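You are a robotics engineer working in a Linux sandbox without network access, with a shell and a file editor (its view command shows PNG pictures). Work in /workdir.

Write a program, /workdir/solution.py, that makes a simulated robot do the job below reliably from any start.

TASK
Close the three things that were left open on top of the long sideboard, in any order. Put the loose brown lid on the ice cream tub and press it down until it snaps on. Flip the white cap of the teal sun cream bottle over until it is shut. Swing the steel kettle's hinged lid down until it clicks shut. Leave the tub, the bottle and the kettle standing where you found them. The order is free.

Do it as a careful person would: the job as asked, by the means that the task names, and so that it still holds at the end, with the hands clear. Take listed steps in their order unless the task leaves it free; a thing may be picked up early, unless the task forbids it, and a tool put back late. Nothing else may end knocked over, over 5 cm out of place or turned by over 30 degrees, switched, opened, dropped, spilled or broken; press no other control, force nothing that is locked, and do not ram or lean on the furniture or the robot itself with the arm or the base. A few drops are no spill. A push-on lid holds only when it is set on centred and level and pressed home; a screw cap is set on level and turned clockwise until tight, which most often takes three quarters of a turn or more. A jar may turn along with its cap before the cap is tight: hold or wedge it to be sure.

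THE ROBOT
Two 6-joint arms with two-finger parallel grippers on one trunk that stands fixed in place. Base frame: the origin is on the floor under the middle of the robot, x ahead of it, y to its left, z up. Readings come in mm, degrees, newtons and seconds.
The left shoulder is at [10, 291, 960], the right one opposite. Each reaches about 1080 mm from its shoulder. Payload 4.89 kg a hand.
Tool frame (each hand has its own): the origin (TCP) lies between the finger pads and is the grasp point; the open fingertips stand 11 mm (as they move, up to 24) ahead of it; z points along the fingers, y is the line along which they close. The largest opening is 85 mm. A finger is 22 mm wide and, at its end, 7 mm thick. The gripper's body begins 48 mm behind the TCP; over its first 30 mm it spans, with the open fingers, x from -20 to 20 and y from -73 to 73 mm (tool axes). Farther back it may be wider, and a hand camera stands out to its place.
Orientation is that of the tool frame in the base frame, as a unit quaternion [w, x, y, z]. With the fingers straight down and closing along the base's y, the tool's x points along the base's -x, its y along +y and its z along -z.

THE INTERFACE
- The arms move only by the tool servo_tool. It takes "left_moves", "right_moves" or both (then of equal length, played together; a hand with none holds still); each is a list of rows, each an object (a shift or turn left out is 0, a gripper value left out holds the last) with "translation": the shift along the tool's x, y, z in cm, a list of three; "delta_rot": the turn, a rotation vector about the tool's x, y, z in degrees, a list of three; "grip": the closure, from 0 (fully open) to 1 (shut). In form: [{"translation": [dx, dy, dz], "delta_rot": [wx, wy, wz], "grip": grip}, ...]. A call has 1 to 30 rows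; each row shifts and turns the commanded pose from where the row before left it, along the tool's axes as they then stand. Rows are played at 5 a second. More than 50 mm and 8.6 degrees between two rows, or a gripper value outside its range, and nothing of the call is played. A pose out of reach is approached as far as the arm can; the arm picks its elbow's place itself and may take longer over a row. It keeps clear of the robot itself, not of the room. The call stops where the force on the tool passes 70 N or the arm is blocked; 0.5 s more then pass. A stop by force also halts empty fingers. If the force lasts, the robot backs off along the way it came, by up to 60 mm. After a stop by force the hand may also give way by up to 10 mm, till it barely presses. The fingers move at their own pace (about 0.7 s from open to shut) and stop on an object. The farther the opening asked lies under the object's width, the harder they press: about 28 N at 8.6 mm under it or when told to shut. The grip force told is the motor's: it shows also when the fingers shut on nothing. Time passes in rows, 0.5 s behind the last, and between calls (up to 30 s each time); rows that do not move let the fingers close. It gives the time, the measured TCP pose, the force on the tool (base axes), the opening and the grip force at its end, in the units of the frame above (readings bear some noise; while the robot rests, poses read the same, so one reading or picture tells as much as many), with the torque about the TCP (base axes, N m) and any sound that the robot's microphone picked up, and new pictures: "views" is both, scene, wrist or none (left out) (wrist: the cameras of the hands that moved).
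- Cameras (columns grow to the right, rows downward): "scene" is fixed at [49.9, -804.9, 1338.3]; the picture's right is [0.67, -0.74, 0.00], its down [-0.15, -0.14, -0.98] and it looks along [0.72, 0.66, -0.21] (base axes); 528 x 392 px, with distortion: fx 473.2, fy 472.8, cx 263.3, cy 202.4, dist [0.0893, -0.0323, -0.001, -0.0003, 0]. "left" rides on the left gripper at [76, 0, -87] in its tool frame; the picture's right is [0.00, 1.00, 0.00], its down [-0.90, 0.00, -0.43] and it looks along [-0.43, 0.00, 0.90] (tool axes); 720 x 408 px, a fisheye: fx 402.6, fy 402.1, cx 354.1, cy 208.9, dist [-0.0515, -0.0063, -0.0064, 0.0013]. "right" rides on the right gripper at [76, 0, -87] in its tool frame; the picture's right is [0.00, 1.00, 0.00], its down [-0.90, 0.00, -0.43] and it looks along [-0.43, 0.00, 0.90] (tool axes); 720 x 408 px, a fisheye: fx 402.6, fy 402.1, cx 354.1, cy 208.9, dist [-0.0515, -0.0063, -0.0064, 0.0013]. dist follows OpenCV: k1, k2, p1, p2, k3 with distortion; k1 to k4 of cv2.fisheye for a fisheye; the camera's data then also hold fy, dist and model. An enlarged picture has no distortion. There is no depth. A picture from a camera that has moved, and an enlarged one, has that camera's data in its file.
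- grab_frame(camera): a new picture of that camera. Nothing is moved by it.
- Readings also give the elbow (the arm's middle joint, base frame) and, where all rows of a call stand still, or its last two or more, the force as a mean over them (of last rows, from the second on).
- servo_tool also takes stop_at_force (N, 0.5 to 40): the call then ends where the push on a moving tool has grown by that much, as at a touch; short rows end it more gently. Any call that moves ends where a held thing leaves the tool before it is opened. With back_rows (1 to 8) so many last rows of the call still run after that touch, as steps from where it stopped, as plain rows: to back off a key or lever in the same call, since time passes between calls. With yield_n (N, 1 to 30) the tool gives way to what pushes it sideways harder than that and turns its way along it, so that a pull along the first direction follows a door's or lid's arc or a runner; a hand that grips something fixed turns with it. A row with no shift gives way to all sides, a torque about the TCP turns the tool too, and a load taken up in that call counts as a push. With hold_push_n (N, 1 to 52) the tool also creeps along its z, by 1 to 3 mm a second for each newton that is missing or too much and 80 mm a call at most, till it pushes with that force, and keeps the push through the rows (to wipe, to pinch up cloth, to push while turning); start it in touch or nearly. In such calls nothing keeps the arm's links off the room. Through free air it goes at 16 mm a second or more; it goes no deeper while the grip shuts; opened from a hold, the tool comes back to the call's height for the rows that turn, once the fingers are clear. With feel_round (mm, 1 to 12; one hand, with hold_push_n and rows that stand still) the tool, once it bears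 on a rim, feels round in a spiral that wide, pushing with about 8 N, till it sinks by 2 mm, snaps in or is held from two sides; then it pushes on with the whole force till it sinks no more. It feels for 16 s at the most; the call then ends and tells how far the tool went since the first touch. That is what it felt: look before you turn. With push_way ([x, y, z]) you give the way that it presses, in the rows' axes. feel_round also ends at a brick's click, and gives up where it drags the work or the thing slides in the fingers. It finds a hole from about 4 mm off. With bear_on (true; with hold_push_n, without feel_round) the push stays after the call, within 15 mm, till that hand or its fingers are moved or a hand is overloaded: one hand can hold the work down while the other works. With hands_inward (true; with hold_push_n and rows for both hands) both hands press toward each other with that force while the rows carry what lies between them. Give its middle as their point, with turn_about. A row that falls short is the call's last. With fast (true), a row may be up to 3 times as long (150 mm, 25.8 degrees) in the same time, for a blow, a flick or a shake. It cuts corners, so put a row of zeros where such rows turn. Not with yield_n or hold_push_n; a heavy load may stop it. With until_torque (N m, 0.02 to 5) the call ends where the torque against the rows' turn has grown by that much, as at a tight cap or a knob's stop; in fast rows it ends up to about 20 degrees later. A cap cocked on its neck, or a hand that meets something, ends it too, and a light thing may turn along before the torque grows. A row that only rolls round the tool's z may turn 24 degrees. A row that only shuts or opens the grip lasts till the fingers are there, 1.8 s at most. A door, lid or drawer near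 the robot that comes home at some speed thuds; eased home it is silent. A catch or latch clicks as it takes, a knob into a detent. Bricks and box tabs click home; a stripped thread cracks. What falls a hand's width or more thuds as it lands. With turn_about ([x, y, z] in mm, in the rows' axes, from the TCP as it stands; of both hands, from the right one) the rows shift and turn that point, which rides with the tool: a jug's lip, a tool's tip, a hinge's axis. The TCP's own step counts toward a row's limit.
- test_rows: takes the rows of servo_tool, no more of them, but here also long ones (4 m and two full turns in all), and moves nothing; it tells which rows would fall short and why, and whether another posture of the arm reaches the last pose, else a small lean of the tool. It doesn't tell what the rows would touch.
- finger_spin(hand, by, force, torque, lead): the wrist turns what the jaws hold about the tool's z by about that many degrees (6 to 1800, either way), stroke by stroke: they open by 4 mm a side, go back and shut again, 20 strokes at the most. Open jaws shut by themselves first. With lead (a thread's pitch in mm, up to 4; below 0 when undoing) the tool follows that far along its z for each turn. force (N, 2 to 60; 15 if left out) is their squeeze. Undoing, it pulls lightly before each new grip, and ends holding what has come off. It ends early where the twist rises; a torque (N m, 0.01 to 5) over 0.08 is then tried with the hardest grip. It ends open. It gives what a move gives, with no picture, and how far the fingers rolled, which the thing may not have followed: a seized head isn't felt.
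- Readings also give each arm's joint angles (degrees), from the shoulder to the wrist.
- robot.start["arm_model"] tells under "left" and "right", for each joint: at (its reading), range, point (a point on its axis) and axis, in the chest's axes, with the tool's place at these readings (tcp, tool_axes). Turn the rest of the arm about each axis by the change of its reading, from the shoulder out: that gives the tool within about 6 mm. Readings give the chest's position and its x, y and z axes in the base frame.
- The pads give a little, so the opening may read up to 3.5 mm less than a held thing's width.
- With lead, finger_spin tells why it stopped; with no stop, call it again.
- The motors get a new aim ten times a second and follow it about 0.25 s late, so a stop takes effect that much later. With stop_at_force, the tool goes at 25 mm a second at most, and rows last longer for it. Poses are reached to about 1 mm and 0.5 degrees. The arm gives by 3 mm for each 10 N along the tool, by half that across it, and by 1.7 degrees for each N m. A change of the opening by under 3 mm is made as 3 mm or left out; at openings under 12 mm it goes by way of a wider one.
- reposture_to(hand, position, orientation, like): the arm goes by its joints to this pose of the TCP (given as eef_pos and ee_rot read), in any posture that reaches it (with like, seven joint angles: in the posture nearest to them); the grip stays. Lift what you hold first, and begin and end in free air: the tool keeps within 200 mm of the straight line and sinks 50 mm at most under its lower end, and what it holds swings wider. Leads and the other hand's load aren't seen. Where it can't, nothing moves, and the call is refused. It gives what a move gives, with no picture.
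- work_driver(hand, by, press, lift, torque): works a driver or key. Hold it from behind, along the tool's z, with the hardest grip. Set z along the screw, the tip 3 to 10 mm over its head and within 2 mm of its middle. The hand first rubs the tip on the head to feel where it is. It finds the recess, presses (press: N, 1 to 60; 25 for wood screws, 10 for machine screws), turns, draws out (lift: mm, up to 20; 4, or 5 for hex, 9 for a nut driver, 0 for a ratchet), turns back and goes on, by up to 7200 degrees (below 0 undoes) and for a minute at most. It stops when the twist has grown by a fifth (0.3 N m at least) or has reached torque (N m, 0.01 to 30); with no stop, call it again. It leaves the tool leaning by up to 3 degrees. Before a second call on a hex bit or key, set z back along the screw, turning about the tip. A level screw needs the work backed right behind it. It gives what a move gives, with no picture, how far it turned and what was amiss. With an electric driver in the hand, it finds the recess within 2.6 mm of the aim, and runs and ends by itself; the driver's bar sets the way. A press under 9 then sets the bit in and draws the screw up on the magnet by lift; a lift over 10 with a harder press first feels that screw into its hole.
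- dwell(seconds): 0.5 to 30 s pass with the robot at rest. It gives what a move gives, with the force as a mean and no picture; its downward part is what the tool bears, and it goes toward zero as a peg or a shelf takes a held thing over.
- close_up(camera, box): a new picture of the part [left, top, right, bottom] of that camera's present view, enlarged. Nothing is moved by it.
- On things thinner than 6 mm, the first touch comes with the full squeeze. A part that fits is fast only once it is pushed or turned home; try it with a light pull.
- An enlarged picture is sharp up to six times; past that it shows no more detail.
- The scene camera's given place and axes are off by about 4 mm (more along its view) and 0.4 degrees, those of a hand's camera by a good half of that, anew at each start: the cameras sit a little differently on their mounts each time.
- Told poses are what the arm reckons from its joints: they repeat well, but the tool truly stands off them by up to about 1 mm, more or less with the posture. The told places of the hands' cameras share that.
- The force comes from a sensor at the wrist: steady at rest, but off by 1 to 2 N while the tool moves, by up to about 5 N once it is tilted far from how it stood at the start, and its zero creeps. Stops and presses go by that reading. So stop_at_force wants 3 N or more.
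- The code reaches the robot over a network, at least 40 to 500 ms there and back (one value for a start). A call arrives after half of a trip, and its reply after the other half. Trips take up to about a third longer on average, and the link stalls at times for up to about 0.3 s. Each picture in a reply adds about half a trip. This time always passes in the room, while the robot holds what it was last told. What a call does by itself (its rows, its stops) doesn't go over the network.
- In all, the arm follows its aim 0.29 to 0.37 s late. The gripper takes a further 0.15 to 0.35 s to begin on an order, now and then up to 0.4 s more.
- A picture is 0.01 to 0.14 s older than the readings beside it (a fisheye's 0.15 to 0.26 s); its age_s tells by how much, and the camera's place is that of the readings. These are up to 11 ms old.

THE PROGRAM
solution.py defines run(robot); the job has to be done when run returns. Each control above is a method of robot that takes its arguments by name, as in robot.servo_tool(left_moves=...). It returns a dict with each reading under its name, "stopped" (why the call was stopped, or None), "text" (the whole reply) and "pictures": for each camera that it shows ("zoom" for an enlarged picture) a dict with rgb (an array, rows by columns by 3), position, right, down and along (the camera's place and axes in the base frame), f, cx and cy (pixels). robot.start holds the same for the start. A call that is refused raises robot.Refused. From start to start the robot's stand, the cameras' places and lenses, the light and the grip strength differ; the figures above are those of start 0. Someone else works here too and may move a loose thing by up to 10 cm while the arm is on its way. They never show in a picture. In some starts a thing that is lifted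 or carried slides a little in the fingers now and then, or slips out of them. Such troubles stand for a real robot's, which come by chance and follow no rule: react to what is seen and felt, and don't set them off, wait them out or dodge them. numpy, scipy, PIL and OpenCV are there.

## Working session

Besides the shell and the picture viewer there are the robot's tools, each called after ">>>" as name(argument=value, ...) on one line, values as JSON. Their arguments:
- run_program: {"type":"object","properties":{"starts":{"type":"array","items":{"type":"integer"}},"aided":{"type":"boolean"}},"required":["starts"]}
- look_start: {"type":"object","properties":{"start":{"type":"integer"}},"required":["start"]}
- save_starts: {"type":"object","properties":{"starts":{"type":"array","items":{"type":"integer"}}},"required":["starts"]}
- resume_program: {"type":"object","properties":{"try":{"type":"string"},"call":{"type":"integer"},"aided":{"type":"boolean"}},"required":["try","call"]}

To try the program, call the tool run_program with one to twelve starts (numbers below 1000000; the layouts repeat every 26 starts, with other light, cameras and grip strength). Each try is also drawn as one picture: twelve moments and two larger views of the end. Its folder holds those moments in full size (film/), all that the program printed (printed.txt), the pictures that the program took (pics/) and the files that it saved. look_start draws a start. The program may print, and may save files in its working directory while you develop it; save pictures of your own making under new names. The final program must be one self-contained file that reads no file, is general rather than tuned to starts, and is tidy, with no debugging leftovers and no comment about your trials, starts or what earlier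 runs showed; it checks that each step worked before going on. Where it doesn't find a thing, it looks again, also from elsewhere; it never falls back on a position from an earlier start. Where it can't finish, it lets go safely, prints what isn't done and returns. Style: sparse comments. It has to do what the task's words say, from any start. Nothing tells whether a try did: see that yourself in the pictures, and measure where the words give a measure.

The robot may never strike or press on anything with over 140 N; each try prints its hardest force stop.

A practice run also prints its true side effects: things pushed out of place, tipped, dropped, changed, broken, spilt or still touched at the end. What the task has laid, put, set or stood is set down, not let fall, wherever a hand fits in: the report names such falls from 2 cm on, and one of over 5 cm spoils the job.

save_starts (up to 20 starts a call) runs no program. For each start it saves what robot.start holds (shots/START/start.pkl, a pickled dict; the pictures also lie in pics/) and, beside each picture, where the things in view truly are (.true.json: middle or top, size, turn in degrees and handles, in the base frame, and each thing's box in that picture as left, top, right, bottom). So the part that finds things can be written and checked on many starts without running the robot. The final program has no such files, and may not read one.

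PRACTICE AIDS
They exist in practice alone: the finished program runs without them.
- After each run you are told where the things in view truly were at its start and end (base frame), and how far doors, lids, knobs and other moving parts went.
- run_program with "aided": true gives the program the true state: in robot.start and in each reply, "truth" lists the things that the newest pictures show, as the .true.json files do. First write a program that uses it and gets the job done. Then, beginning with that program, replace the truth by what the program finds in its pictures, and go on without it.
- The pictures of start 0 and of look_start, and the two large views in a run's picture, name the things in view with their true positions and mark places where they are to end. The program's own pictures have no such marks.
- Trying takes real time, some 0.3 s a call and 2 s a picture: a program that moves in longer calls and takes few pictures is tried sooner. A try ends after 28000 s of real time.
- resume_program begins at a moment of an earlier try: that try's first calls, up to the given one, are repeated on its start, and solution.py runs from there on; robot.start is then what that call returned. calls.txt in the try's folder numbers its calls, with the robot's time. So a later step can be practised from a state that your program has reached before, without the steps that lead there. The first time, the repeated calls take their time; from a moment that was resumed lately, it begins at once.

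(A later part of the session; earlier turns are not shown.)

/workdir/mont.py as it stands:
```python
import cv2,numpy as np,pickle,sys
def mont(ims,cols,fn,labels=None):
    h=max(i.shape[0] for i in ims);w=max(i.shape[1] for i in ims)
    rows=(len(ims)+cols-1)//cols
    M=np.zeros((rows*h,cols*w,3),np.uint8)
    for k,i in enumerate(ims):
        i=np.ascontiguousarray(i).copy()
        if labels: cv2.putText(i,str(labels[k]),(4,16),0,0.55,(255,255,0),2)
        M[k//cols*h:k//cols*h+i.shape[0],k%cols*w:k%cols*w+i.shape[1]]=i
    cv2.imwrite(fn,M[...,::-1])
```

View /workdir/v/sc0.png

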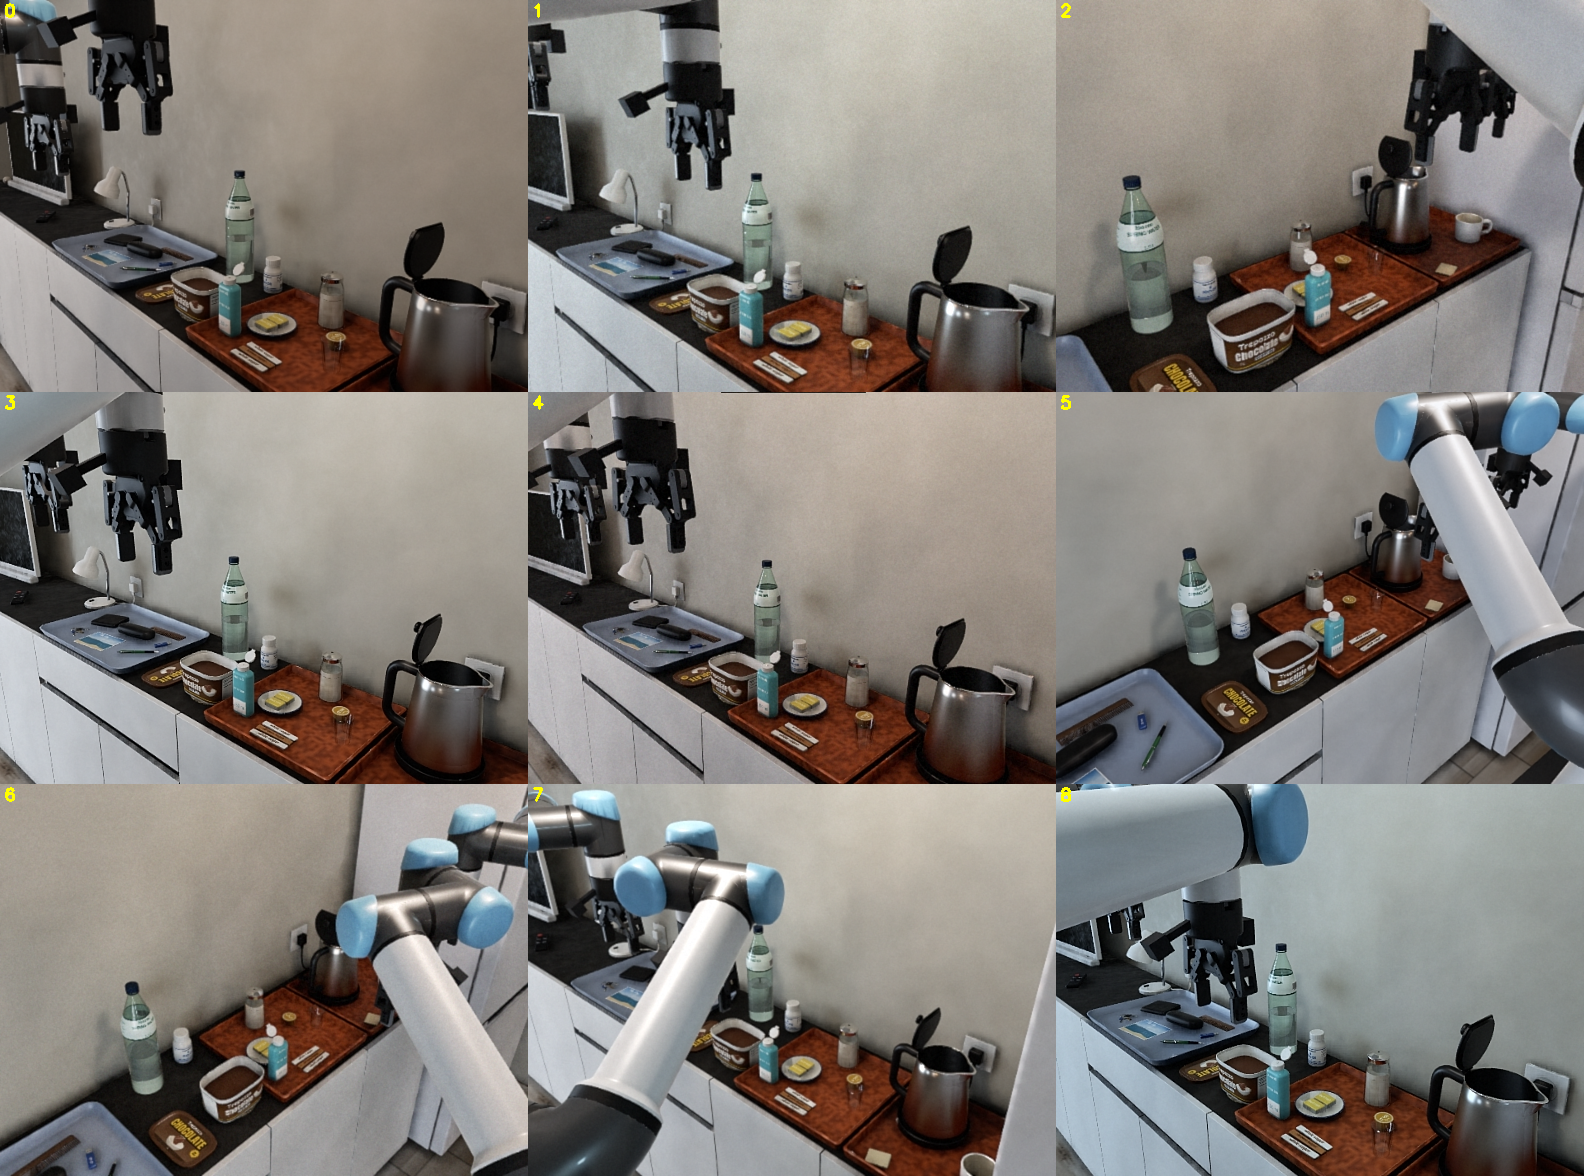

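View /workdir/v/sc9.png

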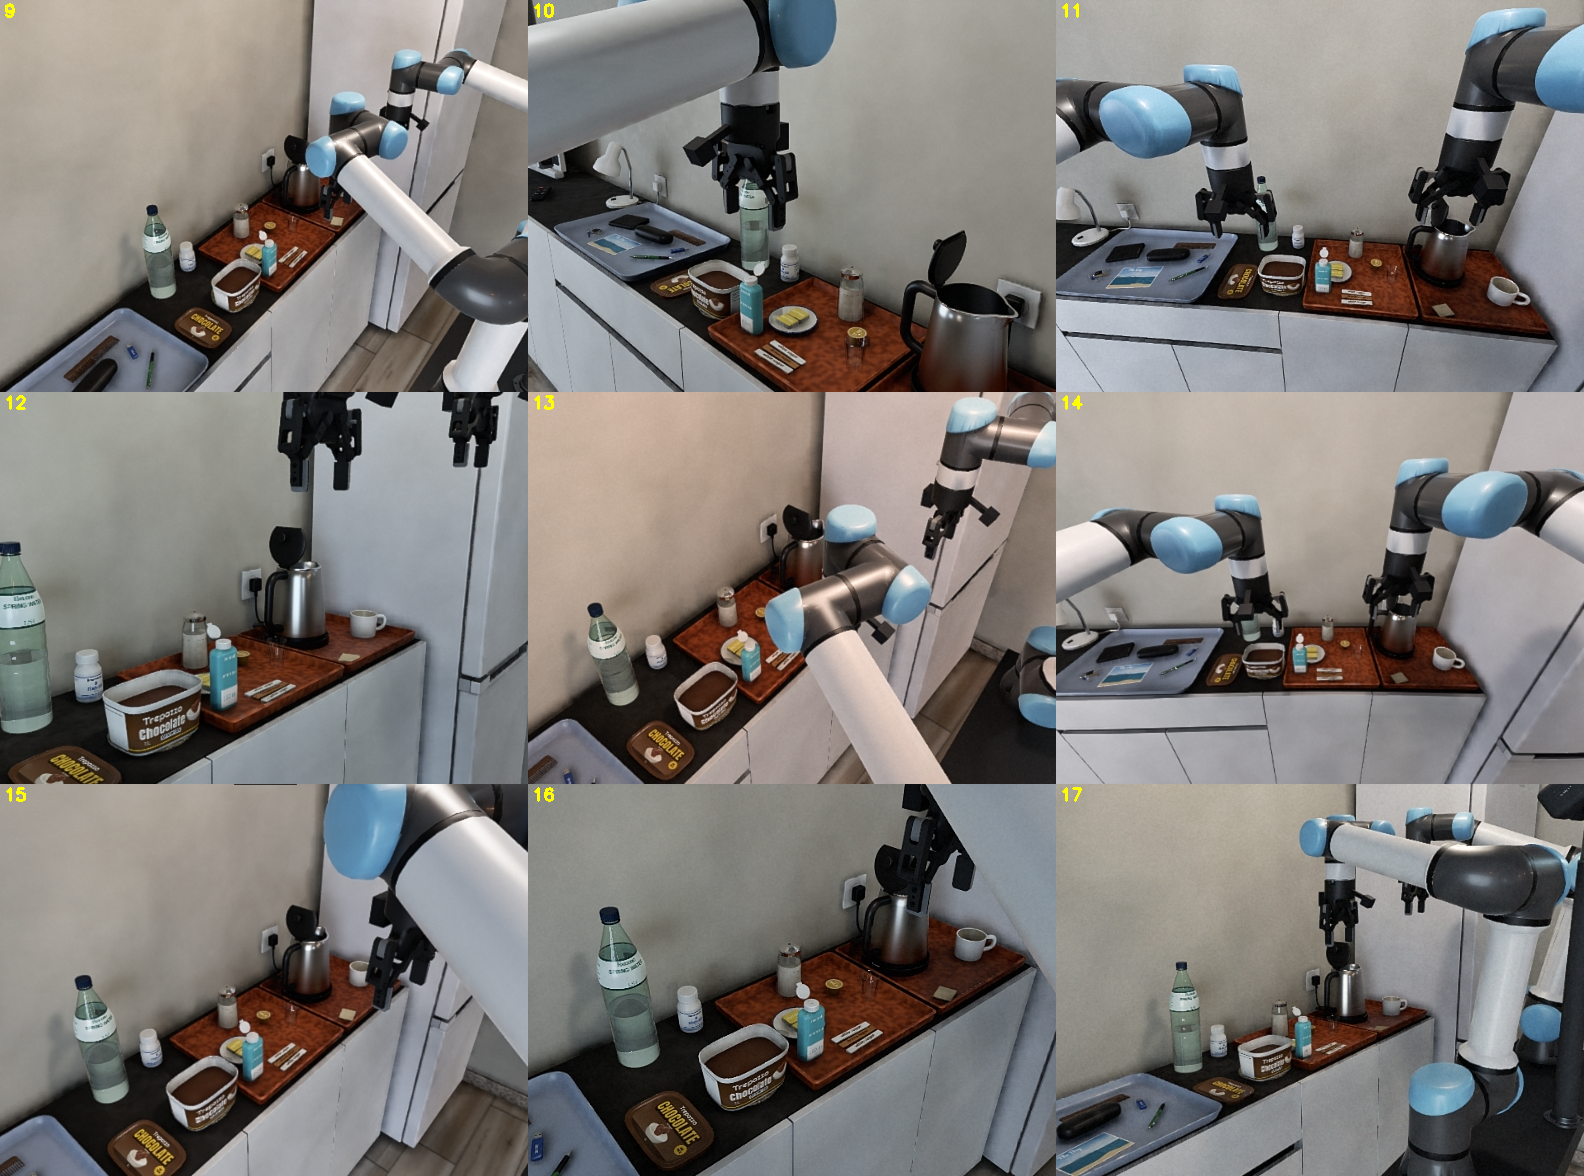

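View /workdir/v/sc18.png

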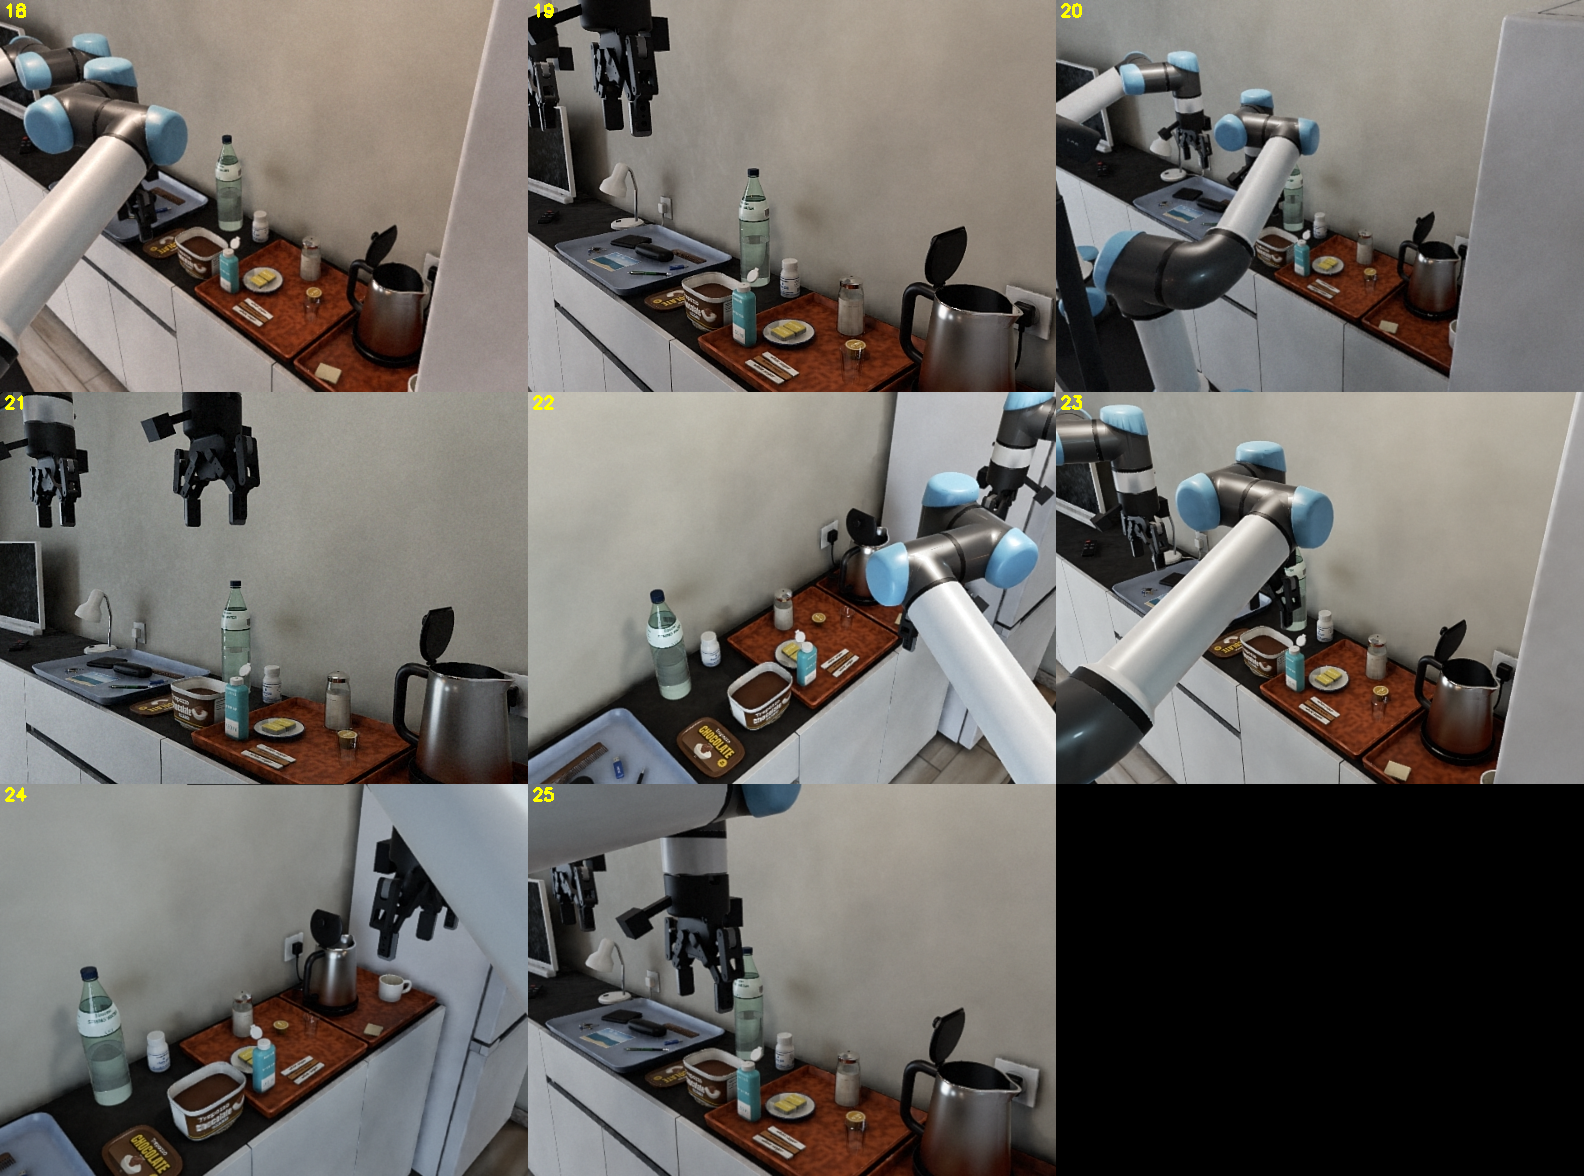

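```bash
cd /workdir; cat > tr.py <<'E'
import json,glob,pickle
def truth(i):
    T={}
    for f in glob.glob(f'/workdir/shots/{i}/pics/*.true.json'):
        for t in json.load(open(f))['things']:
            t.pop('box',0);T[t['name']]=t
    return T
if __name__=='__main__':
  for i in range(26):
    d=pickle.load(open(f'shots/{i}/start.pkl','rb'))
    print(i,d['left_eef_pos'],d['right_eef_pos'],d['chest position'],d['pictures']['scene']['position'],d['pictures']['left']['f'],d['pictures']['left']['rgb'].shape)
    for n,t in sorted(truth(i).items()):
        t.pop('name');t.pop('moves',0);print('   ',n,json.dumps(t).replace('.0','').replace('"',''))
E
python3 tr.py
```

```text
0 [458.3, 121.4, 1199.6] [387.1, -273.8, 1302.8] [0.0, -0.0, 960.0] [  49.9 -804.9 1338.3] 402.6 (408, 720, 3)
    flip cap {centre: [779, -67, 948], handles: [[790, -68, 960]], axis: [0.12, 0.99, 0], pivot: [768, -66, 937], now: 130, shut_open: [0, 130]}
    ice cream tub {centre: [791, 83, 839], size: [163, 112, 89], yaw: -97, tilt: 0, foot_top_z: [795, 884]}
    kettle lid {centre: [855, -466, 1069], handles: [[859, -445, 1089]], axis: [-0.99, 0.12, 0], pivot: [857, -458, 1012], now: 81.8, shut_open: [0, 82]}
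1 [329.5, 204.9, 1328.4] [456.3, -130.1, 1236.0] [-0.1, -0.3, 960.0] [ 148.1 -752.4 1349.2] 402.6 (408, 720, 3)
    flip cap {centre: [719, 122, 948], handles: [[730, 123, 960]], axis: [-0.11, 0.99, 0], pivot: [708, 120, 937], now: 130, shut_open: [0, 130]}
    ice cream tub {centre: [697, 270, 839], size: [163, 112, 89], yaw: -84, tilt: 0, foot_top_z: [795, 884]}
    kettle lid {centre: [883, -250, 1069], handles: [[882, -229, 1089]], axis: [-0.99, -0.11, 0], pivot: [883, -241, 1012], now: 81.8, shut_open: [0, 82]}
2 [367.4, 124.5, 1268.9] [517.6, -215.4, 1199.8] [-0.2, 0.1, 960.2] [   9.7  648.6 1440.7] 402.6 (408, 720, 3)
    flip cap {centre: [710, 74, 948], handles: [[721, 74, 960]], axis: [01, 1, 0], pivot: [699, 74, 937], now: 130, shut_open: [0, 130]}
    ice cream tub {centre: [706, 224, 839], size: [163, 112, 89], yaw: -91, tilt: 0, foot_top_z: [795, 884]}
    kettle lid {centre: [828, -315, 1069], handles: [[829, -294, 1089]], axis: [-1, 01, 0], pivot: [829, -306, 1012], now: 81.8, shut_open: [0, 82]}
    shot glass {centre: [751, -177, 830], size: [48, 48, 65], yaw: 179, tilt: 0, foot_top_z: [797, 862]}
    tea bag {centre: [638, -325, 801], corners: [[627, -357, 801], [667, -343, 801], [650, -293, 801], [610, -307, 800]], top_z: 804}
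3 [354.4, 158.3, 1318.5] [353.6, -159.2, 1311.1] [-0.2, 0.1, 959.9] [  75.9 -684.4 1444.5] 402.6 (408, 720, 3)
    flip cap {centre: [768, 115, 948], handles: [[779, 116, 960]], axis: [-0.1, 0.99, 0], pivot: [757, 114, 937], now: 130, shut_open: [0, 130]}
    ice cream tub {centre: [747, 264, 839], size: [163, 112, 89], yaw: -84, tilt: 0, foot_top_z: [795, 884]}
    kettle lid {centre: [931, -257, 1069], handles: [[929, -236, 1089]], axis: [-0.99, -0.1, 0], pivot: [930, -248, 1012], now: 81.8, shut_open: [0, 82]}
4 [378.2, 91.4, 1282.2] [321.7, -217.2, 1314.9] [-0.2, -0.1, 960.1] [ -43.  -741.  1415.6] 402.6 (408, 720, 3)
    flip cap {centre: [753, -63, 948], handles: [[764, -64, 960]], axis: [0.12, 0.99, 0], pivot: [742, -62, 937], now: 130, shut_open: [0, 130]}
    ice cream tub {centre: [764, 87, 839], size: [163, 112, 89], yaw: -97, tilt: 0, foot_top_z: [795, 884]}
    kettle lid {centre: [831, -461, 1069], handles: [[834, -440, 1089]], axis: [-0.99, 0.12, 0], pivot: [832, -453, 1012], now: 81.8, shut_open: [0, 82]}
5 [347.4, 172.3, 1321.9] [504.8, -243.4, 1221.5] [-0.0, -0.1, 960.1] [-144.1  856.  1752.7] 402.6 (408, 720, 3)
    flip cap {centre: [747, 98, 948], handles: [[758, 98, 960]], axis: [-05, 1, 0], pivot: [736, 97, 937], now: 130, shut_open: [0, 130]}
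    ice cream tub {centre: [734, 247, 839], size: [163, 112, 89], yaw: -87, tilt: 0, foot_top_z: [795, 884]}
    kettle lid {centre: [890, -282, 1069], handles: [[889, -261, 1089]], axis: [-1, -05, 0], pivot: [890, -274, 1012], now: 81.8, shut_open: [0, 82]}
6 [372.7, 109.3, 1288.1] [440.6, -175.4, 1262.2] [-0.1, 0.2, 959.8] [  22.1  824.9 1858.3] 402.6 (408, 720, 3)
    flip cap {centre: [775, 13, 948], handles: [[786, 12, 960]], axis: [02, 1, 0], pivot: [764, 13, 937], now: 130, shut_open: [0, 130]}
    ice cream tub {centre: [772, 163, 839], size: [163, 112, 89], yaw: -91, tilt: 0, foot_top_z: [795, 884]}
    kettle lid {centre: [889, -377, 1069], handles: [[890, -356, 1089]], axis: [-1, 02, 0], pivot: [889, -369, 1012], now: 81.8, shut_open: [0, 82]}
7 [367.2, 126.0, 1312.7] [346.8, -173.9, 1305.2] [-0.1, 0.1, 959.9] [-165.  -837.6 1779.4] 402.6 (408, 720, 3)
    flip cap {centre: [720, 26, 948], handles: [[731, 26, 960]], axis: [0, 1, 0], pivot: [709, 26, 937], now: 130, shut_open: [0, 130]}
    ice cream tub {centre: [714, 176, 839], size: [163, 112, 89], yaw: -90, tilt: 0, foot_top_z: [795, 884]}
    kettle lid {centre: [844, -361, 1069], handles: [[844, -340, 1089]], axis: [-1, 0, 0], pivot: [844, -352, 1012], now: 81.8, shut_open: [0, 82]}
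8 [493.2, 266.1, 1238.6] [452.7, -141.2, 1199.0] [0.1, 0.1, 960.0] [ 128.2 -682.8 1428.8] 402.6 (408, 720, 3)
    flip cap {centre: [742, 68, 948], handles: [[753, 68, 960]], axis: [-01, 1, 0], pivot: [731, 68, 937], now: 130, shut_open: [0, 130]}
    ice cream tub {centre: [735, 218, 839], size: [163, 112, 89], yaw: -89, tilt: 0, foot_top_z: [795, 884]}
    kettle lid {centre: [869, -317, 1069], handles: [[870, -296, 1089]], axis: [-1, -01, 0], pivot: [870, -309, 1012], now: 81.8, shut_open: [0, 82]}
9 [438.7, 180.5, 1264.1] [501.0, -251.8, 1234.4] [-0.0, -0.1, 960.0] [-109.5 1173.  2027.4] 402.6 (408, 720, 3)
    flip cap {centre: [772, 66, 948], handles: [[783, 67, 960]], axis: [-03, 1, 0], pivot: [761, 66, 937], now: 130, shut_open: [0, 130]}
    ice cream tub {centre: [761, 216, 839], size: [163, 112, 89], yaw: -88, tilt: 0, foot_top_z: [795, 884]}
    kettle lid {centre: [908, -316, 1069], handles: [[908, -295, 1089]], axis: [-1, -03, 0], pivot: [908, -308, 1012], now: 81.8, shut_open: [0, 82]}
10 [363.7, 136.7, 1261.2] [498.4, -256.2, 1228.5] [-0.1, 0.0, 959.9] [  87.4 -735.  1458.3] 402.6 (408, 720, 3)
    flip cap {centre: [759, 30, 948], handles: [[771, 30, 960]], axis: [02, 1, 0], pivot: [748, 30, 937], now: 130, shut_open: [0, 130]}
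    ice cream tub {centre: [756, 180, 839], size: [163, 112, 89], yaw: -91, tilt: 0, foot_top_z: [795, 884]}
    kettle lid {centre: [876, -359, 1069], handles: [[877, -338, 1089]], axis: [-1, 02, 0], pivot: [877, -351, 1012], now: 81.8, shut_open: [0, 82]}
11 [439.0, 179.6, 1223.6] [422.6, -215.3, 1281.6] [0.0, 0.1, 960.2] [   5.8    3.6 1532.4] 402.6 (408, 720, 3)
    flip cap {centre: [710, 13, 948], handles: [[722, 13, 960]], axis: [06, 1, 0], pivot: [699, 14, 937], now: 130, shut_open: [0, 130]}
    ice cream tub {centre: [714, 163, 839], size: [163, 112, 89], yaw: -93, tilt: 0, foot_top_z: [795, 884]}
    kettle lid {centre: [810, -380, 1069], handles: [[812, -359, 1089]], axis: [-1, 06, 0], pivot: [811, -372, 1012], now: 81.8, shut_open: [0, 82]}
12 [454.1, 136.7, 1235.7] [410.0, -238.5, 1267.7] [-0.2, -0.1, 960.1] [  51.8  702.  1246.6] 402.6 (408, 720, 3)
    flip cap {centre: [768, 39, 948], handles: [[779, 40, 960]], axis: [-02, 1, 0], pivot: [757, 39, 937], now: 130, shut_open: [0, 130]}
    ice cream tub {centre: [759, 189, 839], size: [163, 112, 89], yaw: -89, tilt: 0, foot_top_z: [795, 884]}
    kettle lid {centre: [899, -345, 1069], handles: [[899, -324, 1089]], axis: [-1, -02, 0], pivot: [899, -336, 1012], now: 81.8, shut_open: [0, 82]}
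13 [360.9, 141.6, 1269.9] [330.7, -202.8, 1325.7] [0.0, 0.0, 960.1] [  43.6  716.5 1987.9] 402.6 (408, 720, 3)
    flip cap {centre: [741, -2, 948], handles: [[752, -3, 960]], axis: [05, 1, 0], pivot: [730, -2, 937], now: 130, shut_open: [0, 130]}
    ice cream tub {centre: [743, 148, 839], size: [163, 112, 89], yaw: -93, tilt: 0, foot_top_z: [795, 884]}
    kettle lid {centre: [843, -395, 1069], handles: [[845, -374, 1089]], axis: [-1, 05, 0], pivot: [844, -387, 1012], now: 81.8, shut_open: [0, 82]}
14 [463.4, 101.4, 1199.8] [421.7, -217.4, 1252.0] [0.1, 0.1, 960.1] [   5.7   -8.5 1533.3] 402.6 (408, 720, 3)
    flip cap {centre: [717, 7, 948], handles: [[728, 6, 960]], axis: [09, 1, 0], pivot: [706, 8, 937], now: 130, shut_open: [0, 130]}
    ice cream tub {centre: [725, 157, 839], size: [163, 112, 89], yaw: -95, tilt: 0, foot_top_z: [795, 884]}
    kettle lid {centre: [803, -389, 1069], handles: [[806, -368, 1089]], axis: [-1, 09, 0], pivot: [804, -381, 1012], now: 81.8, shut_open: [0, 82]}
    sun cream bottle {centre: [691, 10, 866], size: [56, 34, 138], yaw: -95, tilt: 0, foot_top_z: [797, 935]}
15 [350.4, 166.3, 1290.2] [421.4, -219.3, 1265.8] [0.0, 0.2, 960.2] [ 124.3  650.4 1604.3] 402.6 (408, 720, 3)
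    flip cap {centre: [772, 81, 948], handles: [[783, 82, 960]], axis: [-07, 1, 0], pivot: [761, 81, 937], now: 130, shut_open: [0, 130]}
    ice cream tub {centre: [755, 231, 839], size: [163, 112, 89], yaw: -86, tilt: 0, foot_top_z: [795, 884]}
    kettle lid {centre: [924, -295, 1069], handles: [[923, -274, 1089]], axis: [-1, -07, 0], pivot: [924, -287, 1012], now: 81.8, shut_open: [0, 82]}
16 [377.9, 89.1, 1296.2] [396.7, -260.2, 1300.5] [-0.1, -0.1, 959.9] [ 108.2  595.2 1533.6] 402.6 (408, 720, 3)
    flip cap {centre: [702, -34, 948], handles: [[713, -35, 960]], axis: [0.1, 0.99, 0], pivot: [691, -33, 937], now: 130, shut_open: [0, 130]}
    ice cream tub {centre: [711, 116, 839], size: [163, 112, 89], yaw: -96, tilt: 0, foot_top_z: [795, 884]}
    kettle lid {centre: [786, -432, 1069], handles: [[788, -411, 1089]], axis: [-0.99, 0.1, 0], pivot: [787, -423, 1012], now: 81.8, shut_open: [0, 82]}
17 [438.1, 181.0, 1222.3] [418.9, -222.0, 1265.0] [-0.0, 0.1, 960.1] [-287.5 1323.9 1422.4] 402.6 (408, 720, 3)
    flip cap {centre: [708, 15, 948], handles: [[719, 14, 960]], axis: [07, 1, 0], pivot: [697, 16, 937], now: 130, shut_open: [0, 130]}
    ice cream tub {centre: [713, 165, 839], size: [163, 112, 89], yaw: -94, tilt: 0, foot_top_z: [795, 884]}
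    kettle lid {centre: [803, -379, 1069], handles: [[805, -358, 1089]], axis: [-1, 07, 0], pivot: [804, -371, 1012], now: 81.8, shut_open: [0, 82]}
18 [494.3, 264.2, 1221.6] [370.0, -117.1, 1269.9] [0.0, 0.0, 960.0] [  41.8 -913.2 1796.4] 402.6 (408, 720, 3)
    flip cap {centre: [744, 101, 948], handles: [[755, 102, 960]], axis: [-0.1, 0.99, 0], pivot: [733, 100, 937], now: 130, shut_open: [0, 130]}
    ice cream tub {centre: [723, 250, 839], size: [163, 112, 89], yaw: -84, tilt: 0, foot_top_z: [795, 884]}
    kettle lid {centre: [907, -271, 1069], handles: [[905, -250, 1089]], axis: [-0.99, -0.1, 0], pivot: [907, -262, 1012], now: 81.8, shut_open: [0, 82]}
19 [338.5, 189.1, 1293.2] [365.8, -129.0, 1312.0] [-0.0, 0.2, 960.0] [ 161.5 -728.5 1363. ] 402.6 (408, 720, 3)
    flip cap {centre: [707, 146, 948], handles: [[718, 147, 960]], axis: [-09, 1, 0], pivot: [696, 145, 937], now: 130, shut_open: [0, 130]}
    ice cream tub {centre: [687, 294, 839], size: [163, 112, 89], yaw: -85, tilt: 0, foot_top_z: [795, 884]}
    kettle lid {centre: [865, -228, 1069], handles: [[864, -207, 1089]], axis: [-1, -09, 0], pivot: [865, -220, 1012], now: 81.8, shut_open: [0, 82]}
20 [350.9, 166.2, 1319.5] [370.3, -114.7, 1272.0] [-0.3, 0.0, 960.2] [ -367.7 -1102.6  1912.4] 402.6 (408, 720, 3)
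    flip cap {centre: [712, 99, 948], handles: [[723, 100, 960]], axis: [-0.1, 1, 0], pivot: [701, 98, 937], now: 130, shut_open: [0, 130]}
    ice cream tub {centre: [692, 248, 839], size: [163, 112, 89], yaw: -85, tilt: 0, foot_top_z: [795, 884]}
    kettle lid {centre: [872, -274, 1069], handles: [[871, -253, 1089]], axis: [-1, -0.1, 0], pivot: [872, -266, 1012], now: 81.8, shut_open: [0, 82]}
21 [363.5, 135.8, 1272.1] [429.8, -200.4, 1268.0] [0.0, -0.1, 960.2] [  18.7 -704.2 1227.4] 402.6 (408, 720, 3)
    flip cap {centre: [750, 88, 948], handles: [[761, 88, 960]], axis: [0, 1, 0], pivot: [739, 88, 937], now: 130, shut_open: [0, 130]}
    ice cream tub {centre: [743, 238, 839], size: [163, 112, 89], yaw: -90, tilt: 0, foot_top_z: [795, 884]}
    kettle lid {centre: [874, -298, 1069], handles: [[875, -277, 1089]], axis: [-1, 0, 0], pivot: [875, -290, 1012], now: 81.8, shut_open: [0, 82]}
22 [369.0, 119.9, 1255.9] [406.2, -244.5, 1293.3] [0.2, 0.0, 960.0] [  91.8  821.1 1911.7] 402.6 (408, 720, 3)
    flip cap {centre: [736, 15, 948], handles: [[747, 13, 960]], axis: [0.1, 1, 0], pivot: [725, 16, 937], now: 130, shut_open: [0, 130]}
    ice cream tub {centre: [745, 164, 839], size: [163, 112, 89], yaw: -96, tilt: 0, foot_top_z: [795, 884]}
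    kettle lid {centre: [821, -382, 1069], handles: [[824, -362, 1089]], axis: [-1, 0.1, 0], pivot: [823, -374, 1012], now: 81.8, shut_open: [0, 82]}
23 [368.3, 121.4, 1298.9] [427.5, -204.3, 1277.3] [-0.0, 0.0, 960.0] [ -79.7 -868.5 1757.5] 402.6 (408, 720, 3)
    flip cap {centre: [740, 67, 948], handles: [[751, 67, 960]], axis: [-01, 1, 0], pivot: [729, 67, 937], now: 130, shut_open: [0, 130]}
    ice cream tub {centre: [732, 217, 839], size: [163, 112, 89], yaw: -89, tilt: 0, foot_top_z: [795, 884]}
    kettle lid {centre: [869, -318, 1069], handles: [[869, -297, 1089]], axis: [-1, -01, 0], pivot: [870, -309, 1012], now: 81.8, shut_open: [0, 82]}
24 [369.3, 117.8, 1312.6] [431.9, -196.0, 1249.2] [-0.1, 0.0, 959.9] [  97.1  635.5 1546.5] 402.6 (408, 720, 3)
    flip cap {centre: [742, 46, 948], handles: [[753, 46, 960]], axis: [01, 1, 0], pivot: [731, 46, 937], now: 130, shut_open: [0, 130]}
    ice cream tub {centre: [737, 196, 839], size: [163, 112, 89], yaw: -90, tilt: 0, foot_top_z: [795, 884]}
    kettle lid {centre: [863, -342, 1069], handles: [[864, -321, 1089]], axis: [-1, 01, 0], pivot: [864, -333, 1012], now: 81.8, shut_open: [0, 82]}
25 [424.3, 212.1, 1276.2] [451.3, -146.4, 1222.4] [0.0, -0.1, 960.0] [ 151.9 -654.3 1403.5] 402.6 (408, 720, 3)
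    flip cap {centre: [748, 144, 948], handles: [[759, 145, 960]], axis: [-09, 1, 0], pivot: [737, 143, 937], now: 130, shut_open: [0, 130]}
    ice cream tub {centre: [729, 293, 839], size: [163, 112, 89], yaw: -85, tilt: 0, foot_top_z: [795, 884]}
    kettle lid {centre: [905, -231, 1069], handles: [[903, -210, 1089]], axis: [-1, -09, 0], pivot: [905, -222, 1012], now: 81.8, shut_open: [0, 82]}
```

>>> look_start(start=16)

```text
clock: 0.0
left_eef_pos: [377.9, 89.1, 1296.2]
left_ee_rot: [0.0, 0.0, 1.0, 0.0]
left_force: [0.0, 0.0, 0.0]
left_torque: [0.0, 0.0, 0.0]
left_opening: 85.3
left_gripper_force: 0.0
left_joint angles: [29.2, -3.0, 0.0, 69.8, 66.9, 90.0, 29.1]
left_elbow: [38.1, 425.0, 1383.8]
right_eef_pos: [396.7, -260.2, 1300.5]
right_ee_rot: [0.0, 0.0, 1.0, 0.001]
right_force: [0.0, 0.0, 0.0]
right_torque: [0.0, 0.0, 0.0]
right_opening: 85.3
right_gripper_force: 0.1
right_joint angles: [4.3, -14.3, 0.0, 78.5, 64.2, 89.9, 4.3]
right_elbow: [-45.0, -421.1, 1371.9]
chest position: [-0.1, -0.1, 959.9]
chest axes: [[1.0, -0.0001, 0.0], [0.0001, 1.0, 0.0], [0.0, 0.0, 1.0]]
pictures: runs/003_start16/pics/000_scene.png, runs/003_start16/pics/000_right.png, runs/003_start16/pics/000_left.png
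```

```bash
cd /workdir; cat > solution.py <<'E'
import numpy as np, pickle, json
def run(robot):
    print(json.dumps(robot.start.get('truth')))
    for box in ([60,290,180,390],[130,220,250,320],[230,190,290,290],[300,50,420,200],[0,100,300,392]):
        r=robot.close_up(camera='scene',box=box)
        print(r.keys(), {k:{a:(b if a!='rgb' else b.shape) for a,b in p.items()} for k,p in r['pictures'].items()})
        print(r['text'])
        print(json.dumps(r.get('truth')))
E
```

```text
(no output)
```

>>> run_program(starts=[16], aided=true)

```text
start 16: the program ran to its end; ended at 1 s after 5 calls; force stops 0; side effects: none; picture: runs/004_start16/film.png
truly, at the start (base frame, mm): ice cream tub middle [711.0, 116.0, 839.0], turned -96.0 degrees; flip cap middle [702.0, -34.0, 948.0], turned to 130.0 degrees (shut 0.0, open 130.0); kettle lid middle [786.0, -432.0, 1069.0], turned to 81.8 degrees (shut 0.0, open 82.0)
truly, at the end (base frame, mm): ice cream tub middle [711.0, 116.0, 839.0], turned -96.0 degrees; flip cap middle [702.0, -34.0, 948.0], turned to 130.0 degrees (shut 0.0, open 130.0); kettle lid middle [786.0, -432.0, 1069.0], turned to 81.8 degrees (shut 0.0, open 82.0)
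truly, parts that move: flip cap turns from 0 (shut) to 130 (open) degrees: 130 at the start, 130 to 130 on the way, 130 at the end; kettle lid turns from 0 (shut) to 82 (open) degrees: 81.8 at the start, 81.8 to 81.8 on the way, 81.8 at the end
e": [711.0, 116.0, 839.0], "size": [163.0, 112.0, 89.0], "yaw": -96.0, "tilt": 0, "foot_top_z": [795.0, 884.0]}, {"name": "flip cap", "centre": [702.0, -34.0, 948.0], "handles": [[713.0, -35.0, 960.0]], "moves": "turns", "axis": [0.1, 0.99, 0.0], "pivot": [691.0, -33.0, 937.0], "now": 130.0, "shut_open": [0.0, 130.0]}, {"name": "kettle lid", "centre": [786.0, -432.0, 1069.0], "handles": [[788.0, -411.0, 1089.0]], "moves": "turns", "axis": [-0.99, 0.1, 0.0], "pivot": [787.0, -423.0, 1012.0], "now": 81.8, "shut_open": [0.0, 82.0]}]
dict_keys(['stopped', 'text', '2.64 times; it has an f, cx and cy of its own', 'truth', 'pictures']) {'zoom': {'position': array([ 108.2,  595.2, 1533.6]), 'right': array([-0.7094, -0.7048,  0.    ]), 'down': array([-0.3883,  0.3909, -0.8345]), 'along': array([ 0.5882, -0.592 , -0.551 ]), 'f': 1397.3, 'cx': 10.8, 'cy': 398.7, 'age_s': 0.095, 'rgb': (393, 528, 3)}}
2.64 times; it has an f, cx and cy of its own
[{"name": "ice cream tub", "centre": [711.0, 116.0, 839.0], "size": [163.0, 112.0, 89.0], "yaw": -96.0, "tilt": 0, "foot_top_z": [795.0, 884.0]}, {"name": "flip cap", "centre": [702.0, -34.0, 948.0], "handles": [[713.0, -35.0, 960.0]], "moves": "turns", "axis": [0.1, 0.99, 0.0], "pivot": [691.0, -33.0, 937.0], "now": 130.0, "shut_open": [0.0, 130.0]}, {"name": "kettle lid", "centre": [786.0, -432.0, 1069.0], "handles": [[788.0, -411.0, 1089.0]], "moves": "turns", "axis": [-0.99, 0.1, 0.0], "pivot": [787.0, -423.0, 1012.0], "now": 81.8, "shut_open": [0.0, 82.0]}]
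dict_keys(['stopped', 'text', '1.35 times; it has an f, cx and cy of its own', 'truth', 'pictures']) {'zoom': {'position': array([ 108.2,  595.2, 1533.6]), 'right': array([-0.7094, -0.7048,  0.    ]), 'down': array([-0.3883,  0.3909, -0.8345]), 'along': array([ 0.5882, -0.592 , -0.551 ]), 'f': 718.0, 'cx': 365.3, 'cy': 138.2, 'age_s': 0.096, 'rgb': (393, 528, 3)}}
1.35 times; it has an f, cx and cy of its own
[{"name": "ice cream tub", "centre": [711.0, 116.0, 839.0], "size": [163.0, 112.0, 89.0], "yaw": -96.0, "tilt": 0, "foot_top_z": [795.0, 884.0]}, {"name": "flip cap", "centre": [702.0, -34.0, 948.0], "handles": [[713.0, -35.0, 960.0]], "moves": "turns", "axis": [0.1, 0.99, 0.0], "pivot": [691.0, -33.0, 937.0], "now": 130.0, "shut_open": [0.0, 130.0]}, {"name": "kettle lid", "centre": [786.0, -432.0, 1069.0], "handles": [[788.0, -411.0, 1089.0]], "moves": "turns", "axis": [-0.99, 0.1, 0.0], "pivot": [787.0, -423.0, 1012.0], "now": 81.8, "shut_open": [0.0, 82.0]}]
```

```bash
cd /workdir; ls -R runs/004_start16; python3 -c "
from mont import *
import glob
fs=sorted(glob.glob('runs/004_start16/pics/*zoom*.png'))
mont([cv2.imread(f)[...,::-1] for f in fs],3,'v/a.png')
"
```

```text
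runs/004_start16:
calls.txt
film
film.png
pics
printed.txt
solution.py

runs/004_start16/film:
00_0s.png
01_0s.png
02_0s.png
03_0s.png
04_0s.png
05_0s.png
06_1s.png
07_1s.png
08_1s.png
09_1s.png
10_1s.png
11_1s.png

runs/004_start16/pics:
000_left.json
000_left.png
000_right.json
000_right.png
000_scene.json
000_scene.png
001_zoom.json
001_zoom.png
002_zoom.json
002_zoom.png
003_zoom.json
003_zoom.png
004_zoom.json
004_zoom.png
005_zoom.json
005_zoom.png
```

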